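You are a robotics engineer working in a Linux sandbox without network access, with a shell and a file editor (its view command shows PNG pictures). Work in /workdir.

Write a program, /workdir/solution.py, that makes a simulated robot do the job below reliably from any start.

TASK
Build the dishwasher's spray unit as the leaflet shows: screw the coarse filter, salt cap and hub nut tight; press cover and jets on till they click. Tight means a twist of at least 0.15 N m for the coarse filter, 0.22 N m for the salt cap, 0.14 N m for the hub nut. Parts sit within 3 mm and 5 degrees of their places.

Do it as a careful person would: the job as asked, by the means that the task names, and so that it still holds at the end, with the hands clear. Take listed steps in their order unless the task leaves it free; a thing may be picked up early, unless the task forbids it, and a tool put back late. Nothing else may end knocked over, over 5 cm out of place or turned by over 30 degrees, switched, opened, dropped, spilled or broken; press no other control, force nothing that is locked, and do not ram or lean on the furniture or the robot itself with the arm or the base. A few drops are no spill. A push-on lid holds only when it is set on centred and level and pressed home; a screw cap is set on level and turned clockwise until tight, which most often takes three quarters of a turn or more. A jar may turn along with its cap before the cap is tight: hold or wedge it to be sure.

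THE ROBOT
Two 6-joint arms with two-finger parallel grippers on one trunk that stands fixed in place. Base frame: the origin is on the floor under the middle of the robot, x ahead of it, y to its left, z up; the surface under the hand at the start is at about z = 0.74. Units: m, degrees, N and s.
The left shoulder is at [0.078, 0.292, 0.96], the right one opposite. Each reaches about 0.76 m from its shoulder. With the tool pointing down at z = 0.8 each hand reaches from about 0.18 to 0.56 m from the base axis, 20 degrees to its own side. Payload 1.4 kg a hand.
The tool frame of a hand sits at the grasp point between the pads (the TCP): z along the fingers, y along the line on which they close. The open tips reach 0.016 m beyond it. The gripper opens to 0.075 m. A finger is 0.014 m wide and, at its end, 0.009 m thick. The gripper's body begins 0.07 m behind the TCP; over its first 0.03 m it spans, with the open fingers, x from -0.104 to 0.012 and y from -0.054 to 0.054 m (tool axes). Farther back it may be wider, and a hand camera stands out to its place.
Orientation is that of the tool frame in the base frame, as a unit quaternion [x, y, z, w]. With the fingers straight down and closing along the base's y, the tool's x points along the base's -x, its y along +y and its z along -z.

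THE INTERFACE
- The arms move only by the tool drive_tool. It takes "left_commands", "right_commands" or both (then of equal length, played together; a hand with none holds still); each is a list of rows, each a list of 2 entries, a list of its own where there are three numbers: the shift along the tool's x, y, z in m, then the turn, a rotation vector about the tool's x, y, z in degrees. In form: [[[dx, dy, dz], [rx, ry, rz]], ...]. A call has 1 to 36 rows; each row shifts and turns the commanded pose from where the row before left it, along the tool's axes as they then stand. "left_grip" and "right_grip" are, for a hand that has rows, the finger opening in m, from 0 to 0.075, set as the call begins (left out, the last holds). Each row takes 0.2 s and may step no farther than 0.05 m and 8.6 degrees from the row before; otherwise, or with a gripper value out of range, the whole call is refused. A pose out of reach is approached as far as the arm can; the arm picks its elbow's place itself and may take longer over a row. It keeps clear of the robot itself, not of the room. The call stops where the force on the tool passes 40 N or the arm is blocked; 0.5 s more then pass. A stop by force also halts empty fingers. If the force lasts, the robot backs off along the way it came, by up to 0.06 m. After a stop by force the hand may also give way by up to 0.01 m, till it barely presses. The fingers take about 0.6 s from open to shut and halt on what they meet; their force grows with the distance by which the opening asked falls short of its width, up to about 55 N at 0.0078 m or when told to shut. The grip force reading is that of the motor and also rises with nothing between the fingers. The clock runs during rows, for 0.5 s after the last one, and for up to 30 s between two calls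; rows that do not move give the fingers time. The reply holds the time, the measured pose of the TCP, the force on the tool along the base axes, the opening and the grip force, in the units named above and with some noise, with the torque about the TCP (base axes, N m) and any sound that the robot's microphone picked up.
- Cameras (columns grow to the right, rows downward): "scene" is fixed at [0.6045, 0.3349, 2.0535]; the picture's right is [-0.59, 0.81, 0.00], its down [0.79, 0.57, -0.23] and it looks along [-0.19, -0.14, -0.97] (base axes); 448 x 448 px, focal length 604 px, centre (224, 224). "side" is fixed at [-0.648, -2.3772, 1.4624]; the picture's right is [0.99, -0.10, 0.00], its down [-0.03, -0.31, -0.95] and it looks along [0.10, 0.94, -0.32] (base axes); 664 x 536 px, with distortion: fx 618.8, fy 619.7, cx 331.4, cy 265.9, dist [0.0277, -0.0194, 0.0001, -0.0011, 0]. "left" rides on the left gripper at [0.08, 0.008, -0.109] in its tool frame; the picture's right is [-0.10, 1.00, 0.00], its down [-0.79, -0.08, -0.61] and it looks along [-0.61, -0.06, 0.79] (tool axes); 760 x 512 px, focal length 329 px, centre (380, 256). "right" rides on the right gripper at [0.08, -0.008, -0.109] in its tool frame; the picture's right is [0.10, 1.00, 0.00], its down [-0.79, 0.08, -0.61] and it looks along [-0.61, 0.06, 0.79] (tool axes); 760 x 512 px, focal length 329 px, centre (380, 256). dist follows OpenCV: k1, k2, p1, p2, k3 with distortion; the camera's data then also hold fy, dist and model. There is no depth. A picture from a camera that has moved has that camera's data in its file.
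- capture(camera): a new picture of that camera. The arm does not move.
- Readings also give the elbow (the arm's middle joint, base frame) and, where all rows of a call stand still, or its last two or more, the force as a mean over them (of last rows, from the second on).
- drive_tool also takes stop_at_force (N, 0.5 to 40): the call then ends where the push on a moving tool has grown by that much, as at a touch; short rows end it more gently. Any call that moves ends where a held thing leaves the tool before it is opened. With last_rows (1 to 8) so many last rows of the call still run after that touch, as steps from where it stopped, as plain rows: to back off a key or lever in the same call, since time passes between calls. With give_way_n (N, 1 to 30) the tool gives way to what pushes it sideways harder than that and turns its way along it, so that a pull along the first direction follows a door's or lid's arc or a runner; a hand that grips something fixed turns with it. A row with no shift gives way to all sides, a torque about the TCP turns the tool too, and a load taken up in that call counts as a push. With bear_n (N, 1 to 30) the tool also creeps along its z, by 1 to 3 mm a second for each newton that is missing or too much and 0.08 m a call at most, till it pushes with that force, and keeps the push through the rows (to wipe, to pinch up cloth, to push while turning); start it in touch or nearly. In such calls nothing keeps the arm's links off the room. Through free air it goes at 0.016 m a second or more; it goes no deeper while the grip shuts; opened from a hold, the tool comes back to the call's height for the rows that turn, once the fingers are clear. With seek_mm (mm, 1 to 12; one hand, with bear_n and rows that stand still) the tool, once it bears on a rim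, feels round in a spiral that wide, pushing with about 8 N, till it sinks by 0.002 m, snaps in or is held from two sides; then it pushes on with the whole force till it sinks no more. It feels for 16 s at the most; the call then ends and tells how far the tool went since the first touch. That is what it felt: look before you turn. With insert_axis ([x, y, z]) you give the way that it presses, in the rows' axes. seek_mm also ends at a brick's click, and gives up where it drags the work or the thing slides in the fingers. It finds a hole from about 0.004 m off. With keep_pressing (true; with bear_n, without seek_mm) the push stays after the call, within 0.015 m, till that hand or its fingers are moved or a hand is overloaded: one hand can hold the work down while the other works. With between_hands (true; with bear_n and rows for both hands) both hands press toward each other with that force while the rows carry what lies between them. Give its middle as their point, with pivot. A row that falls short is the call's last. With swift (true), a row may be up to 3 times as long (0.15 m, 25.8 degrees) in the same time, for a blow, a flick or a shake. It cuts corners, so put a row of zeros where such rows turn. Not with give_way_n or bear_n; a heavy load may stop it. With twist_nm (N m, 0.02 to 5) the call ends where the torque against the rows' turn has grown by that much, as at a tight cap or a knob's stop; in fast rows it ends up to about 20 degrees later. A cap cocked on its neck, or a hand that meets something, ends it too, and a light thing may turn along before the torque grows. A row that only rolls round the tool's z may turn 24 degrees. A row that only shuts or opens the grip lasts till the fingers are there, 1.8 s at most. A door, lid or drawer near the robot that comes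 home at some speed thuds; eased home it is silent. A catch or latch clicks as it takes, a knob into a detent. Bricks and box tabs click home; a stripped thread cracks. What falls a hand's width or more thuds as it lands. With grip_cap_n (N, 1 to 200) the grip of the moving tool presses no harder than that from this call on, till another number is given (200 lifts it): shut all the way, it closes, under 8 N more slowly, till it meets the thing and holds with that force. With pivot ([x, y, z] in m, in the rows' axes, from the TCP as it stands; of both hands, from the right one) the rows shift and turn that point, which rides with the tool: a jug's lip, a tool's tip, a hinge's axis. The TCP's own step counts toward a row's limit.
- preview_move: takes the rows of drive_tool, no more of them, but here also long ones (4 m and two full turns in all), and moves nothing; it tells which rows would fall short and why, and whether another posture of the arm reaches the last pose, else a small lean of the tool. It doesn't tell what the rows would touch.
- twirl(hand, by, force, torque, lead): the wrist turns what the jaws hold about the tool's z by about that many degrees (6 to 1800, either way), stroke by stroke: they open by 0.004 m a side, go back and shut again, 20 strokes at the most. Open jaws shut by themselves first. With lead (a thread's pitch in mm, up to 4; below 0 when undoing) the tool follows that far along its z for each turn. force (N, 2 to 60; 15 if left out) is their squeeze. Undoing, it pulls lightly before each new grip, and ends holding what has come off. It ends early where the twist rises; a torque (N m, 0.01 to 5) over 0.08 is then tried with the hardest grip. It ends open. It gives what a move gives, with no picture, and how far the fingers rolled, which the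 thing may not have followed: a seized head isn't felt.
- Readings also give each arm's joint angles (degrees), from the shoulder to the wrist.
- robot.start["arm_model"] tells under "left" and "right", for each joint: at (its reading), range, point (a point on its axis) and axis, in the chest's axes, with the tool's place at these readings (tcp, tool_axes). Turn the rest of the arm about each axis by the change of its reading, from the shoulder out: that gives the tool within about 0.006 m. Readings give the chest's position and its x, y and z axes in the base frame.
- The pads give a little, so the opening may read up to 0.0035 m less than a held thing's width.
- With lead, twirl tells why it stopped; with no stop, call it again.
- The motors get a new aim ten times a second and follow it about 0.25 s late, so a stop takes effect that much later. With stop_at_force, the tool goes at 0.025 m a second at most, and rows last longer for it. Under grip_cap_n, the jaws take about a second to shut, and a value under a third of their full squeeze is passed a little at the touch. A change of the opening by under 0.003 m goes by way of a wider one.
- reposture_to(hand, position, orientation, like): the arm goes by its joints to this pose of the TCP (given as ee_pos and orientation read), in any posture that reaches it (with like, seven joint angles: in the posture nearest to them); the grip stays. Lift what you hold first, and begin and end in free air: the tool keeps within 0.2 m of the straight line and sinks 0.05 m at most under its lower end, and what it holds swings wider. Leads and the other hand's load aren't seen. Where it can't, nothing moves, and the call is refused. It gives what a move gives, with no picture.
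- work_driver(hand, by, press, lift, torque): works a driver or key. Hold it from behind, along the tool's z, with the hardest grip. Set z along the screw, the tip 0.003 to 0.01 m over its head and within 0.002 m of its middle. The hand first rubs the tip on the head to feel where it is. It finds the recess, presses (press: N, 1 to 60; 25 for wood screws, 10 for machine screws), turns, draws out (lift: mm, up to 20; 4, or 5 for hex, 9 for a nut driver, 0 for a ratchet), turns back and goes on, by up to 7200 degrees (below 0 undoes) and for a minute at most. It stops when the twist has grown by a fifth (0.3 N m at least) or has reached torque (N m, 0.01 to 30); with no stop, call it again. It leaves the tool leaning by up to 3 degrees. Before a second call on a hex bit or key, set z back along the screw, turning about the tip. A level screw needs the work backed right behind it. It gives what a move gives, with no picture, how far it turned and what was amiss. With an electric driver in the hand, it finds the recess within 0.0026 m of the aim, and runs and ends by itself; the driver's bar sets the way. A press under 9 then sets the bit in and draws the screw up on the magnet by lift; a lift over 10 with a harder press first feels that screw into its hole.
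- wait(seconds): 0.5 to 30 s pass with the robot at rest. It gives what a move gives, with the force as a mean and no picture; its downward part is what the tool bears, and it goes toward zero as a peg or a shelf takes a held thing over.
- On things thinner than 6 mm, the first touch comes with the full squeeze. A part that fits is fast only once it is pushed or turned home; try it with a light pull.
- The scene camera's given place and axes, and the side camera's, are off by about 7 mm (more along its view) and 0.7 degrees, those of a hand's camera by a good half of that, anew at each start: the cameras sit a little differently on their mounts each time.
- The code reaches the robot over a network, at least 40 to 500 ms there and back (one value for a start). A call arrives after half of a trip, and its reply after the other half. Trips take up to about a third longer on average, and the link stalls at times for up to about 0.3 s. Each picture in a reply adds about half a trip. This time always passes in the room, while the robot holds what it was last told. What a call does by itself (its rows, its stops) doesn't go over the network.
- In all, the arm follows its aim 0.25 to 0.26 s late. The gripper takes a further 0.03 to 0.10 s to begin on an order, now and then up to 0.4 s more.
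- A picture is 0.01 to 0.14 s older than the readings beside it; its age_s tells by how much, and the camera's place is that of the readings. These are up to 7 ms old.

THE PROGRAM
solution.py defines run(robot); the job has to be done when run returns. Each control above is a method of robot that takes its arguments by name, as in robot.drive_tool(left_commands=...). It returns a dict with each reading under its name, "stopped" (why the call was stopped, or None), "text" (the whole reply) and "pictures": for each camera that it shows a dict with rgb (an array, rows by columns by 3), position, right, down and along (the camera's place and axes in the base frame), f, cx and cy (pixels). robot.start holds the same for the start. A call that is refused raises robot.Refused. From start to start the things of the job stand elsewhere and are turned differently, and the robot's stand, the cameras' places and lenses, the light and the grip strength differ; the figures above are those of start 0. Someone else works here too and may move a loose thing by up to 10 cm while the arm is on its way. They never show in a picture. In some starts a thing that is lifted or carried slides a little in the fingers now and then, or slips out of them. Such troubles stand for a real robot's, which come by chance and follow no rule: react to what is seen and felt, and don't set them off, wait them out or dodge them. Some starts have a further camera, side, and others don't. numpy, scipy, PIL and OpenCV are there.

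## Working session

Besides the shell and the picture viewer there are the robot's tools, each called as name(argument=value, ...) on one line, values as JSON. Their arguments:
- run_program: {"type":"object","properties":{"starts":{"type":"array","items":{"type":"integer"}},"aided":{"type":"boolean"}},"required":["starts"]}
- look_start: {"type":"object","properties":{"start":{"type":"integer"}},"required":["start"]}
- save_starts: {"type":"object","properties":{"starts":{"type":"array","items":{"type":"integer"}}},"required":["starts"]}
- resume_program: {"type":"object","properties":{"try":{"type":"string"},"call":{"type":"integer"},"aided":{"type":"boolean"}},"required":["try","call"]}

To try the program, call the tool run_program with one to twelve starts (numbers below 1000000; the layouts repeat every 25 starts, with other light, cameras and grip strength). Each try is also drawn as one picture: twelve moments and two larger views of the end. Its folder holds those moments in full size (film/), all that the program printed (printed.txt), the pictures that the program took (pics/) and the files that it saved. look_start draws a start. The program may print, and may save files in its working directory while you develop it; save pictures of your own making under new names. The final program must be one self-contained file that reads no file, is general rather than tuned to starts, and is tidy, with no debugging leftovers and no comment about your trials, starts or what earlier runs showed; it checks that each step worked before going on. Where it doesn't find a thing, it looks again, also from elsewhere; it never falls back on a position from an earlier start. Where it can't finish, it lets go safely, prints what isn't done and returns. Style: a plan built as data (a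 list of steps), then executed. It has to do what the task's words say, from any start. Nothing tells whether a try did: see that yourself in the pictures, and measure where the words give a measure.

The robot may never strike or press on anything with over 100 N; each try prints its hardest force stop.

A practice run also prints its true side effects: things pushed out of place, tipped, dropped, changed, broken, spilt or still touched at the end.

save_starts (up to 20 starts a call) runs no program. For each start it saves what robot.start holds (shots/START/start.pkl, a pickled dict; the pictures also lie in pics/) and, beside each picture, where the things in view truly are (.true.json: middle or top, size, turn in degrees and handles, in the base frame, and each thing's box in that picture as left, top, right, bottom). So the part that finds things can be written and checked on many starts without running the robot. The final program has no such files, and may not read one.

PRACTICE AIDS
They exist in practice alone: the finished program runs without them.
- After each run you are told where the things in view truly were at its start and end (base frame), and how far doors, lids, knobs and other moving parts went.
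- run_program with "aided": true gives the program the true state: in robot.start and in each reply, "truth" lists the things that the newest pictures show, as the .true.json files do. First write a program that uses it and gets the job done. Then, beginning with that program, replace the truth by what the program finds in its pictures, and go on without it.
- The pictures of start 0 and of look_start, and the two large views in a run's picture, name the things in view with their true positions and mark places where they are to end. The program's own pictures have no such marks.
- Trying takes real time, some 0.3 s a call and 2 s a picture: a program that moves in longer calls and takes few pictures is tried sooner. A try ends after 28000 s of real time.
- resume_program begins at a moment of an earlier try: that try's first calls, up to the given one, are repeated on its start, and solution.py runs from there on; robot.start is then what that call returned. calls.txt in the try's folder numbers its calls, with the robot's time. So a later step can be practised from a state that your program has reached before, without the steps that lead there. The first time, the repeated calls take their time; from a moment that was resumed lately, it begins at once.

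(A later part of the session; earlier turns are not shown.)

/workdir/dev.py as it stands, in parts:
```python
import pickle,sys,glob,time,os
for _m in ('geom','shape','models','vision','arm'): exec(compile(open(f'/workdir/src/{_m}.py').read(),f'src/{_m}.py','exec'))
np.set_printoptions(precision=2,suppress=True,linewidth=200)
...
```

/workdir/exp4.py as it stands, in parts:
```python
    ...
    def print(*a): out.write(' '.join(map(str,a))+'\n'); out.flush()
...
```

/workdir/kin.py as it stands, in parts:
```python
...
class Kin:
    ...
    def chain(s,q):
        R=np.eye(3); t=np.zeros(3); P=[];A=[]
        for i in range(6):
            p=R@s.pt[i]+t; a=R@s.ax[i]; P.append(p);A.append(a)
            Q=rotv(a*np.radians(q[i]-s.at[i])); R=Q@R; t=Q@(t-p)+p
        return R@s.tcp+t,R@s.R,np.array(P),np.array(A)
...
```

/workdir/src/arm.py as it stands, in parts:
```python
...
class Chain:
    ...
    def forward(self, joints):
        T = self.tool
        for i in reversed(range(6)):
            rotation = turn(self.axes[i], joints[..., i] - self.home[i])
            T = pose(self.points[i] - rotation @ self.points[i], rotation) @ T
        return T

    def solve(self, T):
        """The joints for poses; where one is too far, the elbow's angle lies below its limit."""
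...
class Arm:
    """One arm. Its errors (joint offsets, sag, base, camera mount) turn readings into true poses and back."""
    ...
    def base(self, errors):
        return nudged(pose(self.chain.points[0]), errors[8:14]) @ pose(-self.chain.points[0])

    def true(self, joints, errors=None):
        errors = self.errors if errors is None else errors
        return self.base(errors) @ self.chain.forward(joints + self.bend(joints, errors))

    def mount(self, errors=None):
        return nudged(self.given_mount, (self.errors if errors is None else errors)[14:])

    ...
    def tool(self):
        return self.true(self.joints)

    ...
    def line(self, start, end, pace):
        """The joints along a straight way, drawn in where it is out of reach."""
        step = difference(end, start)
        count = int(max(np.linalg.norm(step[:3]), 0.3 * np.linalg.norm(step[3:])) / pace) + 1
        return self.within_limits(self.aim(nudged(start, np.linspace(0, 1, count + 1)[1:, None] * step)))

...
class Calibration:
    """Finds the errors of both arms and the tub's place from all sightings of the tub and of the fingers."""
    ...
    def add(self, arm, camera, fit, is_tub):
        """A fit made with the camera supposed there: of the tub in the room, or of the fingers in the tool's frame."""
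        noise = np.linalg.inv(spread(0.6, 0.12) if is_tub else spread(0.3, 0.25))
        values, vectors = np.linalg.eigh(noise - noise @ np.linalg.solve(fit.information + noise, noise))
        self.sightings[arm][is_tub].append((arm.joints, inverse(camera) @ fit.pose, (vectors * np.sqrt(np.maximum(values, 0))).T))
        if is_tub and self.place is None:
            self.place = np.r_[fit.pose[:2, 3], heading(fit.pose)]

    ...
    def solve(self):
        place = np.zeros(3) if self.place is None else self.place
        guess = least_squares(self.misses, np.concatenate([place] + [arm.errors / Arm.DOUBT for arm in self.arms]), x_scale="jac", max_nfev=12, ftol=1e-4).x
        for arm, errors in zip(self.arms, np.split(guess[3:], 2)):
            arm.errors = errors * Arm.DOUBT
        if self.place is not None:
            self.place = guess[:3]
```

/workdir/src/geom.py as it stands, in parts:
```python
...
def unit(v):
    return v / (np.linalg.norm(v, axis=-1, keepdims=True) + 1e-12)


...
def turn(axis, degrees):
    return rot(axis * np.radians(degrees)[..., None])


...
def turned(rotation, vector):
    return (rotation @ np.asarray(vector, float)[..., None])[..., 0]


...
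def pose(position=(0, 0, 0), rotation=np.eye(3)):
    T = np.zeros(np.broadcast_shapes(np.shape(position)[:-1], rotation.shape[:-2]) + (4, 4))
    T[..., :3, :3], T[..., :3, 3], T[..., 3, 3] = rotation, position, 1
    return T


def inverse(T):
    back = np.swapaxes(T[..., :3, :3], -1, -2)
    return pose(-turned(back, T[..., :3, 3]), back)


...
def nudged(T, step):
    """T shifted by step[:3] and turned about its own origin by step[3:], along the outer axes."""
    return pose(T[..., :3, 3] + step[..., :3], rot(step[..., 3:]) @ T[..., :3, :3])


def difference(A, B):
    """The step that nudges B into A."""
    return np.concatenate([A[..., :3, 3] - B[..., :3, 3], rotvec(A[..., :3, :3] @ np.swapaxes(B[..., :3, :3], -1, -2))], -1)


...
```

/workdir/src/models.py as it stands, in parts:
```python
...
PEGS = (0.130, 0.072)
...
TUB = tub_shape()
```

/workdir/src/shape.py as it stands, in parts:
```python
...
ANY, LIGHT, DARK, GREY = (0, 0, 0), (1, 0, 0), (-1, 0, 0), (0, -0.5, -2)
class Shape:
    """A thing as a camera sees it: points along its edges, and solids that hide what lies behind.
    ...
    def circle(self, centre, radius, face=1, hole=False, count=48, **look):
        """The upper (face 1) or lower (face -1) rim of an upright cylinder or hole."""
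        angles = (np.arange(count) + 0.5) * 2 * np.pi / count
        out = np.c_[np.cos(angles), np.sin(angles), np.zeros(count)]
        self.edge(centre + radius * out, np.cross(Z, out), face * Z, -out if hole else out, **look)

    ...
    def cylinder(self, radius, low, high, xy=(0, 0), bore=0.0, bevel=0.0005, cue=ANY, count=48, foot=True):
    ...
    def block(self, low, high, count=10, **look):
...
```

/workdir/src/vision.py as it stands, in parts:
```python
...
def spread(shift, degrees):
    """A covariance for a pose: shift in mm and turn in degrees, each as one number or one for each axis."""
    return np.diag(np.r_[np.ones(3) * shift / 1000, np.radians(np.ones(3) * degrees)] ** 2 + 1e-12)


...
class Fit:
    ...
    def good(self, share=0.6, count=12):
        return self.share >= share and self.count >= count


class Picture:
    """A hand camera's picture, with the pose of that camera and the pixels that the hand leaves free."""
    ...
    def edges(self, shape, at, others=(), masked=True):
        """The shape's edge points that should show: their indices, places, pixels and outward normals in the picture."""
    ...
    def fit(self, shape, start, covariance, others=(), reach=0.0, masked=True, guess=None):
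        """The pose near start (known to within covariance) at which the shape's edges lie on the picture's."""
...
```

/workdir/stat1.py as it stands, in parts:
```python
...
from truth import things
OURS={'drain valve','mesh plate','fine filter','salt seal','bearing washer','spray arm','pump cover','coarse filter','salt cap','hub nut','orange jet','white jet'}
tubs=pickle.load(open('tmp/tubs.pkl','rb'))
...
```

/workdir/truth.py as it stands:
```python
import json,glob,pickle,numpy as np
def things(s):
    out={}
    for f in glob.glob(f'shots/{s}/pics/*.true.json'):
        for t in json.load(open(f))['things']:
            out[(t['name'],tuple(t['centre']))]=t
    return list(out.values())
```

View /workdir/tmp/a.png

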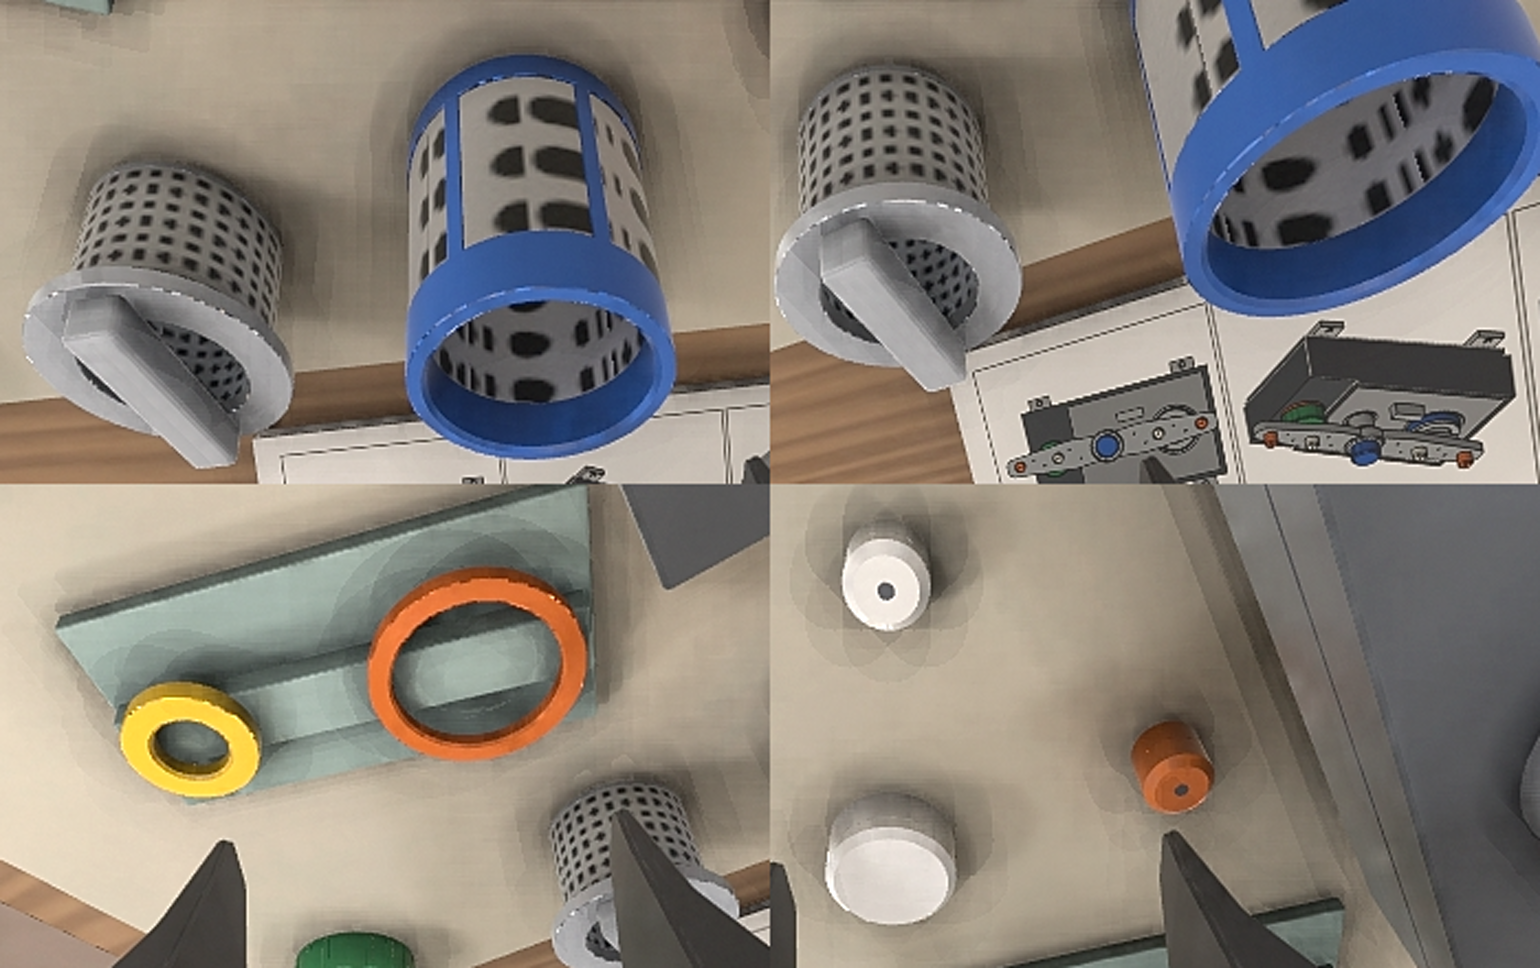

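```bash
cd /workdir && cat > src/parts.py <<'E'


# ---------------------------------------------------------------- the parts

RED, ORANGE, YELLOW, GREEN, BLUE = (0, 1, 0), (0, 0.5, 0.5), (0, 0, 0.9), (0, -1, 0), (0, -0.3, -0.8)
STEEL = (0.35, -0.4, -1.8)


def knob_shape(radius, height, bevel, cue):
    return Shape().cylinder(radius, 0, height, bevel=bevel, cue=cue)


def ring_shape(radius, bore, height, cue):
    shape = Shape().cylinder(radius, 0, height, bore=bore, cue=cue)
    shape.circle((0, 0, height), bore, hole=True, cue=cue)
    shape.circle((0, 0, 0), bore, hole=True, face=-1, cue=cue)
    return shape


def fine_filter_shape():
    shape = Shape().cylinder(0.028, 0.052, 0.066, bore=0.0243, cue=BLUE, count=64)
    shape.circle((0, 0, 0.066), 0.0243, hole=True, cue=BLUE)
    shape.circle((0, 0, 0), 0.026, face=-1, cue=BLUE)
    shape.tubes.append((0, 0, 0.024, 0.026, 0, 0.052))
    return shape


def coarse_filter_shape():
    shape = Shape().cylinder(0.028, 0.0405, 0.0454, cue=STEEL, count=64).cylinder(0.0181, 0, 0.041, count=32)
    shape.circle((0, 0, 0.0454), 0.018, hole=True, crease=True, cue=LIGHT, count=32)
    shape.block((-0.0265, -0.006, 0.0454), (0.0265, 0.006, 0.056), count=16, bevel=0.0015)
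    return shape


PLATE_HOLES, PLATE_HANDLE = ((-0.045, 0.0295), (0.050, 0.0168)), np.array([(-0.0065, -0.0435, 0.003), (0.0285, -0.0305, 0.019)])


def plate_shape():
    shape = Shape()
    shape.block((-0.093, -0.068, 0), (0.093, 0.068, 0.003), count=40, cue=STEEL)
    shape.boxes.clear()
    for x, radius in PLATE_HOLES:
        shape.circle((x, 0, 0.0035), radius, hole=True, crease=True, cue=STEEL)
    shape.block(*PLATE_HANDLE, count=10, bevel=0.001)
    shape.boxes.append(np.array([(-0.093, -0.068, 0), (0.093, 0.068, 0.002)]))
    return shape


BLADE = ((0.022, 0.052, 0.140, 0.150), (0.016, 0.020, 0.0115, 0.006))
BLADE_TOP = 0.014


def spray_arm_shape():
    shape = Shape().cylinder(0.023, 0, 0.018, bore=0.0096, bevel=0.002, cue=STEEL)
    shape.circle((0, 0, 0.018), 0.0096, hole=True, crease=True, cue=LIGHT, count=32)
    for end in (1, -1):
        for peg in PEGS:
            shape.cylinder(0.0039, BLADE_TOP, 0.018, (end * peg, 0), bevel=0.0003, cue=DARK, count=12)
        for side in (1, -1):
            corners = np.c_[np.transpose(BLADE) * (end, side), [BLADE_TOP] * 4]
            for a, b, count in zip(corners, corners[1:], (5, 18)):
                out = unit(np.cross(b - a, Z)) * -end * side
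                shape.line(a, b, Z, out, count, bevel=0.002, cue=STEEL)
        shape.line((end * 0.150, -0.004, BLADE_TOP), (end * 0.150, 0.004, BLADE_TOP), Z, end * X, 3, bevel=0.002, cue=STEEL)
    shape.boxes += [np.array([(-x, -y, 0.002), (x, y, BLADE_TOP - 0.001)]) for x, y in ((0.149, 0.010), (0.105, 0.014), (0.075, 0.017))]
    return shape


SHAPES = {
    'drain valve': knob_shape(0.009, 0.022, 0.002, RED), 'pump cover': knob_shape(0.016, 0.016, 0.0018, ANY),
    'hub nut': knob_shape(0.0165, 0.018, 0.002, BLUE), 'salt cap': knob_shape(0.026, 0.020, 0.002, GREEN),
    'orange jet': knob_shape(0.008, 0.016, 0.0018, ORANGE), 'white jet': knob_shape(0.008, 0.013, 0.0015, ANY),
    'salt seal': ring_shape(0.026, 0.021, 0.005, ORANGE), 'bearing washer': ring_shape(0.017, 0.010, 0.006, YELLOW),
    'fine filter': fine_filter_shape(), 'coarse filter': coarse_filter_shape(), 'mesh plate': plate_shape(), 'spray arm': spray_arm_shape()}
E
sed -i "s/for _m in ('geom','shape','models','vision','arm')/for _m in ('geom','shape','models','parts','vision','arm')/" dev.py
cat >> dev.py <<'E'
from truth import things as _things
def layout(s):
    """true poses: tub, list of (name, pose)"""
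    T={}
    for k in (s%25,s%25+25):
        for t in _things(k): T[t['name'],tuple(t['centre'])]=t
    T=list(T.values()); P=lambda t:pose((*t['centre'][:2],t['foot_top_z'][0]),turn(Z,float(t['yaw'])))
    c=[t for t in T if t['name']=='crumb catcher']
    tub=P(c[0])@pose((-.41,.05,0),turn(Z,90.)) if c else None
    return tub,[(t['name'],P(t)) for t in T]
class FakeRobot: pass
def survey(path):
    st,log,place,errs=pickle.load(open(path+'/log.pkl','rb')); r=FakeRobot(); r.start=st
    arms={h:Arm(r,h) for h in('left','right')}; cal=Calibration(list(arms.values()))
    for l in log:
        a=arms[l['hand']]; a.joints=l['joints']; f,g=Fit(**l['f']),Fit(**l['g'])
        if f.good(.7): cal.add(a,l['M'],f,False)
        if g.good(.86,70): cal.add(a,l['camera'],g,True)
    cal.solve(); cal.solve()
    return st,log,arms,cal
RUNS=sorted(glob.glob('/workdir/runs/009_*')+glob.glob('/workdir/runs/010_*'),key=lambda p:int(p.split('start')[1]))
E
cat > an1.py <<'E'
from dev import *
out=[]
for path in RUNS:
    s=int(path.split('start')[1]); st,log,arms,cal=survey(path); tub,parts=layout(s)
    G=cal.tub@inverse(tub); parts=[(n,G@T) for n,T in parts if n in SHAPES]; E=[]
    for i,l in enumerate(log):
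        a=arms[l['hand']]; p=Picture(l['shot'],a.true(l['joints'])@a.mount(),a.mount(),.075,(1,1,1))
        obs=[]
        f=p.fit(TUB,cal.tub,spread(8,1),reach=15); f=p.fit(TUB,cal.tub,spread(8,1),reach=4,guess=f.pose)
        if f.good(.8,60): obs.append(('tub',tub,inverse(p.camera)@f.pose,f.information,f.share,f.count))
        for n,T in parts:
            oth=[(TUB,cal.tub)]+[(SHAPES[m],U) for m,U in parts if U is not T]
            k=len(p.edges(SHAPES[n],T,oth)[0])
            if k<.6*len(p.edges(SHAPES[n],T,(),False)[0]) or unit(p.camera[:3,3]-T[:3,3])[2]<.55: continue
            f=p.fit(SHAPES[n],T,spread((8,8,.1),(.1,.1,2 if n in('mesh plate','spray arm','coarse filter') else .1)),oth,reach=10)
            if f.count: obs.append((n,inverse(G)@T,inverse(p.camera)@f.pose,f.information,f.share,f.count)); E.append((n,f.share,*(difference(f.pose,T)[:2]*1000)))
        out.append(dict(s=s,i=i,hand=l['hand'],joints=l['joints'],camera=p.camera,G=G,obs=obs,f=l['f'],M=l['M']))
    e=np.array([x[1:] for x in E]); print(s,np.round(difference(cal.tub,tub)*[1000,1000,1000,57,57,57],1),len(e),'median',np.median(e,0),'sd',e.std(0),flush=True)
pickle.dump(out,open('tmp/an1.pkl','wb'))
for n in SHAPES:
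    v=np.array([o[4:6] for p in out for o in p['obs'] if o[0]==n]); print(n,len(v),np.percentile(v[:,0],[5,25,50]),np.percentile(v[:,1],[5,50]))
E
python3 an1.py
```

```text
0 [-4.2  8.2  0.   0.   0.   1.1] 72 median [ 0.91  0.74 -0.4 ] sd [0.09 1.19 1.25]
2 [-7.6  9.7  0.   0.   0.   1.7] 99 median [ 0.95  0.61 -1.39] sd [0.09 1.77 1.87]
3 [-8.5  1.3  0.   0.   0.   0. ] 61 median [ 0.94 -0.11 -0.7 ] sd [0.09 1.45 1.71]
5 [ 13.3 -14.4   0.    0.    0.   -2.8] 97 median [ 0.94  0.34 -1.11] sd [0.09 1.16 1.43]
7 [-10.9  13.7   0.    0.    0.    2.1] 90 median [ 0.92  0.54 -0.76] sd [0.13 3.43 3.24]
8 [11.4 -5.3  0.   0.   0.  -0.7] 66 median [ 0.96  0.62 -1.78] sd [0.1  1.58 3.69]
10 [ 0.6 -2.6  0.   0.   0.  -0.8] 76 median [ 0.91  0.26 -0.45] sd [0.11 1.03 1.07]
11 [-5.8  2.6  0.   0.   0.   0. ] 99 median [ 0.94  0.22 -1.03] sd [0.07 1.59 1.11]
12 [ 0.6 10.9  0.   0.   0.   1.7] 77 median [ 0.91  0.46 -0.57] sd [0.08 1.06 1.4 ]
15 [-7.5  6.5  0.   0.   0.   0.6] 97 median [ 0.93  0.49 -0.88] sd [0.09 1.08 1.38]
16 [ 9.4  2.2  0.   0.   0.  -0.2] 75 median [ 0.93  0.11 -1.18] sd [0.09 1.27 1.59]
20 [-1.5  2.   0.   0.   0.  -0.1] 80 median [ 0.9   0.88 -0.98] sd [0.11 1.38 1.95]
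22 [-15.8   0.9   0.    0.    0.   -0.9] 63 median [ 0.88 -0.13 -0.93] sd [0.11 2.71 1.8 ]
23 [-13.6  -0.6   0.    0.    0.   -0.5] 91 median [ 0.91  0.92 -0.46] sd [0.08 1.66 1.06]
drain valve 88 [1. 1. 1.] [46. 70.]
pump cover 89 [0.7  0.83 0.89] [42. 57.]
hub nut 77 [0.92 0.97 1.  ] [52.8 66. ]
salt cap 66 [0.89 0.94 0.98] [37. 60.]
orange jet 165 [0.89 0.99 1.  ] [45.2 70. ]
white jet 148 [0.73 0.84 0.9 ] [50. 63.]
salt seal 93 [0.76 0.89 0.97] [60.2 93. ]
bearing washer 86 [0.71 0.79 0.85] [61.25 83.5 ]
fine filter 92 [0.76 0.84 0.93] [68.1 98. ]
coarse filter 99 [0.74 0.8  0.83] [ 79.9 119. ]
mesh plate 70 [0.71 0.79 0.83] [137.8 192. ]
spray arm 70 [0.66 0.77 0.84] [ 98.7 129. ]
```

```bash
cd /workdir && cat > an2.py <<'E'
from dev import *
data=pickle.load(open('tmp/an1.pkl','rb'))
# true camera pose of each picture from the true things
def root(L):
    v,V=np.linalg.eigh(L); return (V*np.sqrt(np.maximum(v,0))).T
groups={}
for d in data:
    obs=[o for o in d['obs'] if o[4]>.75]
    if len(obs)<4: continue
    C0=inverse(d['G'])@d['camera']; W=[]
    for n,T,rel,L,_,_ in obs:
        N=np.linalg.inv(spread((.35,.35,.3),(.1,.1,.1) if n=='tub' else (1,1,1))); W.append(root(N-N@np.linalg.solve(L+N,N)))
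    Ts,rels,W=np.array([o[1] for o in obs]),np.array([o[2] for o in obs]),np.array(W)
    r=least_squares(lambda x:turned(W,difference(nudged(C0,x)@rels,Ts)).ravel(),np.zeros(6),loss='soft_l1',f_scale=2,x_scale='jac')
    L=r.jac.T@r.jac; N=np.linalg.inv(spread(.4,.08))
    groups.setdefault((d['s'],d['hand']),[]).append((d['joints'],nudged(C0,r.x),root(N-N@np.linalg.solve(L+N,N))))
arms={}
for path in RUNS:
    s=int(path.split('start')[1]); st,log,A,cal=survey(path)
    for h in A: arms[s,h]=(A[h],cal.sightings[A[h]][0])
pickle.dump((groups,),open('tmp/an2.pkl','wb'))
names='dupper dfore dwrist dtool basepitch baseroll basex basez sag2u sag2f sag2h sag3f sag3h sag4 sag5 g1 g2 g3 g4 g5 g6'.split()
sig=np.array([.003]*4+[.02,.02,.01,.01]+[1.]*7+[.01]*6)
def model(a,q,e,y):
    ch=a.chain; up,fo,ha=np.moveaxis(np.sin(np.radians(np.cumsum(q[:,1:4],-1)-(0,14,0))),-1,0); z=0*up
    b=e[:6]+np.stack([z,y[8]*up+y[9]*fo+y[10]*ha,y[11]*fo+y[12]*ha,y[13]*ha,y[14]*np.cos(np.radians(q[:,4])),z],-1)+y[15:21]*(q-(20,30,80,70,90,0))
    ext=[0*Z,0*Z,y[0]*unit(ch.points[2]-ch.points[1]),y[1]*unit(ch.points[3]-ch.points[2]),y[2]*unit(ch.wrist-ch.points[3]),y[3]*ch.tool[:3,2]]
    T=ch.tool; qq=q+b
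    for i in reversed(range(6)):
        R=turn(ch.axes[i],qq[:,i]-ch.home[i]); T=pose(ext[i])@pose(ch.points[i]-R@ch.points[i],R)@T
    e=e.copy(); e[8]+=y[6]; e[10]+=y[7]; e[12]+=y[4]; e[11]+=y[5]*a.side
    return a.base(e)@T@a.mount(e)
keys=list(groups)
def res(k,x,y,raw=False):
    a,fing=arms[k]; q,C,W=map(np.array,zip(*groups[k])); e=x*Arm.DOUBT
    d=difference(model(a,q,e,y*sig),C)
    if raw: return d
    _,seen,Wf=map(np.array,zip(*fing))
    return np.r_[turned(W,d).ravel(),turned(Wf,difference(a.mount(e)@seen,pose())).ravel()*.5,x]
for free in([],[4,5,6,7],[8,9,10,11,12,13,14],[0,1,2,3],list(range(15)),list(range(21))):
    y=np.zeros(21); xs={k:arms[k][0].errors/Arm.DOUBT for k in keys}
    for it in range(4):
        H=np.eye(len(free)); g=y[free].copy(); st={}; tot=0
        for k in keys:
            r=res(k,xs[k],y); w=1/np.sqrt(np.sqrt(1+(r/2)**2)); tot+=np.sum(8*(np.sqrt(1+(r/2)**2)-1))
            Jx=np.array([(res(k,xs[k]+1e-4*v,y)-r)/1e-4 for v in np.eye(20)]).T*w[:,None]
            Jy=np.array([(res(k,xs[k],y+1e-4*np.eye(21)[j])-r)/1e-4 for j in free]).reshape(len(free),len(r)).T*w[:,None]
            Pj=np.linalg.pinv(Jx); Jy2=Jy-Jx@(Pj@Jy); H+=Jy2.T@Jy2; g+=Jy2.T@(r*w); st[k]=(Pj,Jy,r*w)
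        dy=-np.linalg.solve(H,g) if free else np.zeros(0); y[free]+=dy
        for k in keys: Pj,Jy,r=st[k]; xs[k]=xs[k]-Pj@(r+Jy@dy)
    d=np.vstack([res(k,xs[k],y,True) for k in keys]); sd=np.sqrt(np.diag(np.linalg.inv(H))) if free else []
    print('cost %.0f'%tot,len(d),np.median(np.abs(d),0)*[1000,1000,1000,57,57,57],' '.join(f'{names[j]}={y[j]*sig[j]:.4f}({s*sig[j]:.4f})' for j,s in zip(free,sd)))
    E=np.array([xs[k]*Arm.DOUBT for k in keys])*np.r_[[1]*8,[1000]*3,[57]*3,[1000]*3,[57]*3]; print('  mean',E.mean(0)); print('  sd  ',E.std(0))
E
python3 an2.py
```

```text
cost 2185 151 [0.59 0.54 0.41 0.06 0.08 0.11] 
  mean [ 0.06  0.46 -0.2   0.74  0.43  0.5  -0.   -0.    1.43 -1.86 -0.88  0.09 -0.59 -0.    0.61 -0.1   1.39  0.01 -0.17  0.04]
  sd   [0.42 0.34 0.66 2.04 1.47 2.3  0.   0.   9.73 2.29 1.67 0.26 0.38 0.01 3.58 2.44 4.7  0.28 0.25 0.16]
cost 2061 151 [0.61 0.56 0.41 0.07 0.09 0.1 ] basepitch=-0.0151(0.0013) baseroll=0.0027(0.0012) basex=0.0027(0.0007) basez=-0.0018(0.0008)
  mean [ 0.07  0.7  -0.37  0.9   0.35  0.51 -0.   -0.   -0.97 -1.95 -0.02  0.11 -0.01 -0.    0.56 -0.12  1.34  0.   -0.13  0.04]
  sd   [0.42 0.29 0.64 2.05 1.45 2.31 0.   0.   9.72 2.29 1.61 0.19 0.26 0.01 3.56 2.45 4.7  0.29 0.23 0.16]
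cost 1893 151 [0.48 0.45 0.37 0.06 0.06 0.1 ] sag2u=0.4899(0.0467) sag2f=-0.1438(0.3309) sag2h=-0.4598(0.2610) sag3f=0.1515(0.3377) sag3h=1.0707(0.4629) sag4=0.1609(0.3094) sag5=0.2833(0.1069)
  mean [ 0.05 -0.01  0.27  0.5   0.36  0.45 -0.    0.    2.92 -1.78 -1.    0.08 -0.65 -0.    0.56 -0.05  1.42  0.03 -0.14  0.04]
  sd   [0.43 0.43 0.57 2.04 1.48 2.3  0.   0.   9.57 2.35 1.49 0.19 0.37 0.01 3.58 2.4  4.7  0.24 0.24 0.15]
cost 2047 151 [0.64 0.55 0.41 0.07 0.09 0.1 ] dupper=-0.0008(0.0002) dfore=-0.0021(0.0002) dwrist=-0.0024(0.0008) dtool=-0.0014(0.0006)
  mean [ 0.06  0.63  0.11  0.22  0.42  0.47  0.   -0.    2.75 -1.72 -1.23  0.09 -0.57 -0.    0.57 -0.08  1.42  0.02 -0.15  0.04]
  sd   [0.43 0.39 0.6  2.06 1.48 2.29 0.   0.   9.57 2.31 1.63 0.23 0.36 0.01 3.59 2.43 4.7  0.27 0.24 0.15]
cost 1726 151 [0.46 0.44 0.3  0.04 0.05 0.1 ] dupper=-0.0004(0.0003) dfore=-0.0001(0.0003) dwrist=-0.0025(0.0015) dtool=-0.0006(0.0008) basepitch=-0.0167(0.0013) baseroll=0.0015(0.0012) basex=0.0046(0.0007) basez=-0.0042(0.0018) sag2u=0.5350(0.0619) sag2f=-0.0315(0.3447) sag2h=0.2450(0.3623) sag3f=0.1480(0.3436) sag3h=-0.0183(0.6526) sag4=0.3454(0.3448) sag5=0.3283(0.1347)
  mean [ 0.07  0.09  0.25  0.55  0.3   0.47  0.    0.   -1.   -1.82 -0.03  0.11 -0.    0.    0.48 -0.06  1.36  0.03 -0.1   0.04]
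  sd   [0.42 0.31 0.58 2.04 1.47 2.31 0.   0.   9.53 2.28 1.49 0.13 0.26 0.01 3.57 2.41 4.7  0.24 0.23 0.15]
cost 1706 151 [0.44 0.43 0.3  0.05 0.05 0.1 ] dupper=-0.0005(0.0005) dfore=0.0002(0.0004) dwrist=-0.0019(0.0016) dtool=-0.0008(0.0008) basepitch=-0.0168(0.0014) baseroll=0.0014(0.0012) basex=0.0040(0.0008) basez=-0.0029(0.0020) sag2u=0.1088(0.4248) sag2f=0.1857(0.4028) sag2h=0.2188(0.3655) sag3f=0.1990(0.3715) sag3h=-0.0358(0.6547) sag4=0.5338(0.3907) sag5=0.2814(0.5133) g1=-0.0024(0.0005) g2=0.0066(0.0065) g3=0.0007(0.0021) g4=0.0022(0.0030) g5=-0.0019(0.0086) g6=-0.0002(0.0002)
  mean [ 0.08  0.18  0.26  0.38  0.31  0.48 -0.    0.   -1.01 -1.84 -0.03  0.11 -0.    0.    0.49 -0.06  1.37  0.03 -0.11  0.04]
  sd   [0.42 0.3  0.57 2.04 1.47 2.31 0.   0.   9.54 2.22 1.46 0.13 0.26 0.01 3.57 2.4  4.69 0.24 0.23 0.15]
```

```bash
cd /workdir && sed -i 's/^for free in(.*$/Arm.DOUBT=np.r_[[.6]*3,[2.2]*3,[1e-4]*2,[.015,.004,.004],np.radians([.3,.5,.3]),[.004,.0025,.0047],np.radians([.3]*3)]\nfor free in([4,5,6,7,8,9,11,13,14],):/; s/xs={k:arms\[k\]\[0\].errors\/Arm.DOUBT for k in keys}/xs={k:np.zeros(20) for k in keys}/' an2.py && echo "for k,e in zip(keys,E): print(k,np.delete(e,[6,7])[:12])" >> an2.py && python3 an2.py
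```

```text
cost 1603 151 [0.46 0.45 0.29 0.04 0.06 0.1 ] basepitch=-0.0168(0.0019) baseroll=0.0013(0.0012) basex=0.0033(0.0028) basez=-0.0023(0.0009) sag2u=0.5504(0.0421) sag2f=0.0431(0.1389) sag3f=0.2507(0.1583) sag4=0.8780(0.0842) sag5=0.4080(0.1067)
  mean [ 0.05  0.02  0.02  0.67  0.3   0.46  0.    0.    0.1  -2.08 -0.02  0.1  -0.01 -0.    0.51 -0.05  1.36  0.03 -0.11  0.04]
  sd   [0.34 0.25 0.38 2.18 1.47 2.33 0.   0.   9.91 2.43 1.4  0.12 0.31 0.08 3.56 2.35 4.7  0.24 0.22 0.13]
(0, 'left') [ 0.34 -0.36  0.14  1.37  2.22  1.09  3.33 -2.92  2.42 -0.01  0.51 -0.08]
(0, 'right') [-0.18 -0.38 -0.12 -0.84 -1.12  1.21 -6.8  -1.83 -0.51  0.01  0.38 -0.04]
(2, 'left') [ 0.14  0.09  0.08  2.47  1.53 -1.08  8.72 -3.96 -1.31  0.07 -0.19 -0.03]
(2, 'right') [ 0.2   0.11  0.24 -1.76  1.    0.35 -8.16  1.66  1.25 -0.1  -0.1   0.05]
(3, 'right') [ 0.5   0.56 -0.28  2.81  1.2  -0.32  7.29 -0.09 -1.44 -0.1  -0.24  0.12]
(3, 'left') [ 0.35 -0.01 -0.15  2.13  1.43 -0.64  5.71 -1.98  0.21  0.02  0.03 -0.08]
(5, 'left') [ -0.51  -0.21  -0.55  -4.75  -1.73  -0.57 -25.89  -0.07   0.97   0.31   0.16   0.12]
(5, 'right') [ 0.45 -0.02  0.42  2.03  2.28  4.    6.85 -0.25 -1.33  0.3  -0.19  0.11]
(7, 'left') [ 0.24  0.18  0.15  4.83  1.95 -3.19 15.81 -6.42 -3.66 -0.02 -0.18 -0.06]
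(7, 'right') [ 0.01 -0.22  0.09 -0.7   0.22 -0.12 -5.35 -0.04  0.93  0.14  0.23  0.  ]
(8, 'right') [-0.08 -0.26 -0.02  0.58 -1.8   0.79  0.87 -5.17 -1.46  0.1   0.39 -0.02]
(8, 'left') [ -0.15  -0.04  -0.71  -2.35  -0.77   3.26 -15.45   3.3   -2.38  -0.02  -0.34   0.04]
(10, 'left') [ 0.59  0.21 -0.12 -1.12  2.26 -2.58 -7.38 -4.09  2.46  0.04  0.04 -0.14]
(10, 'right') [-0.03  0.27 -0.03  1.5  -0.58 -4.05  3.78  1.77  0.71  0.09  0.08 -0.01]
(11, 'left') [-0.13 -0.42  0.32  1.05  0.14  1.21  2.32 -1.45  0.24  0.17  0.15  0.03]
(11, 'right') [-0.26 -0.34  0.28  1.32 -1.56  4.68  4.45 -4.81  0.5   0.07  0.49 -0.06]
(12, 'left') [-0.52  0.11 -0.13  1.58 -1.65  2.09  3.78  1.33 -0.82  0.31 -0.29  0.12]
(12, 'right') [ -0.18   0.13  -0.24  -2.64  -0.78  -1.25 -14.46  -1.57  -0.85   0.1   -0.3   -0.04]
(15, 'left') [ 0.22  0.26  0.16  2.09  1.37 -3.41  5.6  -5.01  0.07  0.18 -0.34 -0.05]
(15, 'right') [-0.08  0.18  0.21  0.8  -0.38  2.4   1.84 -2.02 -0.32  0.11 -0.22 -0.02]
(16, 'left') [  0.27   0.2   -0.86  -1.67   2.47   0.16 -13.24  -5.01  -0.58   0.01  -0.22  -0.07]
(16, 'right') [-0.05  0.07 -0.34 -0.54 -0.28  2.71 -6.9  -2.31  0.33  0.12  0.18 -0.01]
(20, 'left') [-0.09 -0.25  0.04  0.35  0.62  1.85 -2.36 -1.67  1.86  0.06  0.23  0.02]
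(20, 'right') [-0.82  0.52  0.89 -0.34 -2.93  2.25 -0.5  -4.44  1.15  0.06 -0.72 -0.17]
(22, 'right') [ 0.54 -0.1   0.69  3.92  0.7   4.29 16.9  -3.85  1.65  0.33  0.42  0.13]
(23, 'left') [ 0.1   0.09  0.35  2.09  0.88 -2.52  7.18 -3.81 -0.05  0.33 -0.37 -0.02]
(23, 'right') [ 0.45  0.02  0.13  4.01  1.36 -0.09 14.66 -1.37 -0.57  0.16  0.22  0.11]
```

```bash
cd /workdir && cat >> an2.py <<'E'
def err(k,q): a=arms[k][0]; e=xs[k]*Arm.DOUBT; return ((model(a,q[None],e,y*sig)@inverse(a.mount(e)))[0]-a.chain.forward(q))[:3,3]*1000
d=np.array([err(k,arms[k][0].chain.home)*(1,arms[k][0].side,1) for k in keys]); print('start',d.mean(0),d.std(0))
for q in([0,10,90,80,90,0],[15,10,90,80,90,15],[0,30,90,60,90,0],[15,30,90,60,90,15],[30,30,90,60,90,30],[0,45,60,75,90,0],[0,30,100,40,90,0]):
    d=np.array([err(k,np.array(q,float))*(1,arms[k][0].side,1) for k in keys]); print(q,d.mean(0),d.std(0))
for h in('left','right'):
    I=[i for i,k in enumerate(keys) if k[1]==h]; A=np.c_[E[I,:6],np.ones(len(I))]; c=np.linalg.lstsq(A,E[I,8:11],rcond=None)[0]; print(h,c.T,(A@c-E[I,8:11]).std(0))
E
python3 an2.py | tail -14
```

```text
start [-1.02  0.5   0.37] [2.38 4.93 1.69]
[0, 10, 90, 80, 90, 0] [-1.69 -0.13  1.45] [0.84 1.17 1.07]
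[15, 10, 90, 80, 90, 15] [-1.42  0.83  1.07] [0.91 3.08 0.87]
[0, 30, 90, 60, 90, 0] [-0.62 -0.05  1.62] [0.86 0.75 1.1 ]
[15, 30, 90, 60, 90, 15] [-0.34  1.15  1.16] [0.76 2.79 0.87]
[30, 30, 90, 60, 90, 30] [0.25 2.25 0.22] [1.5  5.22 0.82]
[0, 45, 60, 75, 90, 0] [-0.73 -0.15  1.47] [0.73 0.79 1.19]
[0, 30, 100, 40, 90, 0] [-0.97 -0.02  1.39] [1.16 0.73 1.81]
left [[ 2.08  3.23  5.74  3.95 -0.22  0.41 -2.59]
 [ 8.35 -0.13 -0.37  0.03 -2.85  0.73 -0.46]
 [ 1.09  0.85  5.48 -0.96  0.49  0.3   0.72]] [0.61 0.23 0.96]
right [[ 2.91 -0.42  5.1   3.99 -0.68 -0.09 -2.67]
 [-4.14 -0.01  0.32 -0.15  2.05 -0.57 -0.46]
 [ 0.8  -0.23  2.17 -0.17 -0.15 -0.09 -0.11]] [0.31 0.73 0.82]
```

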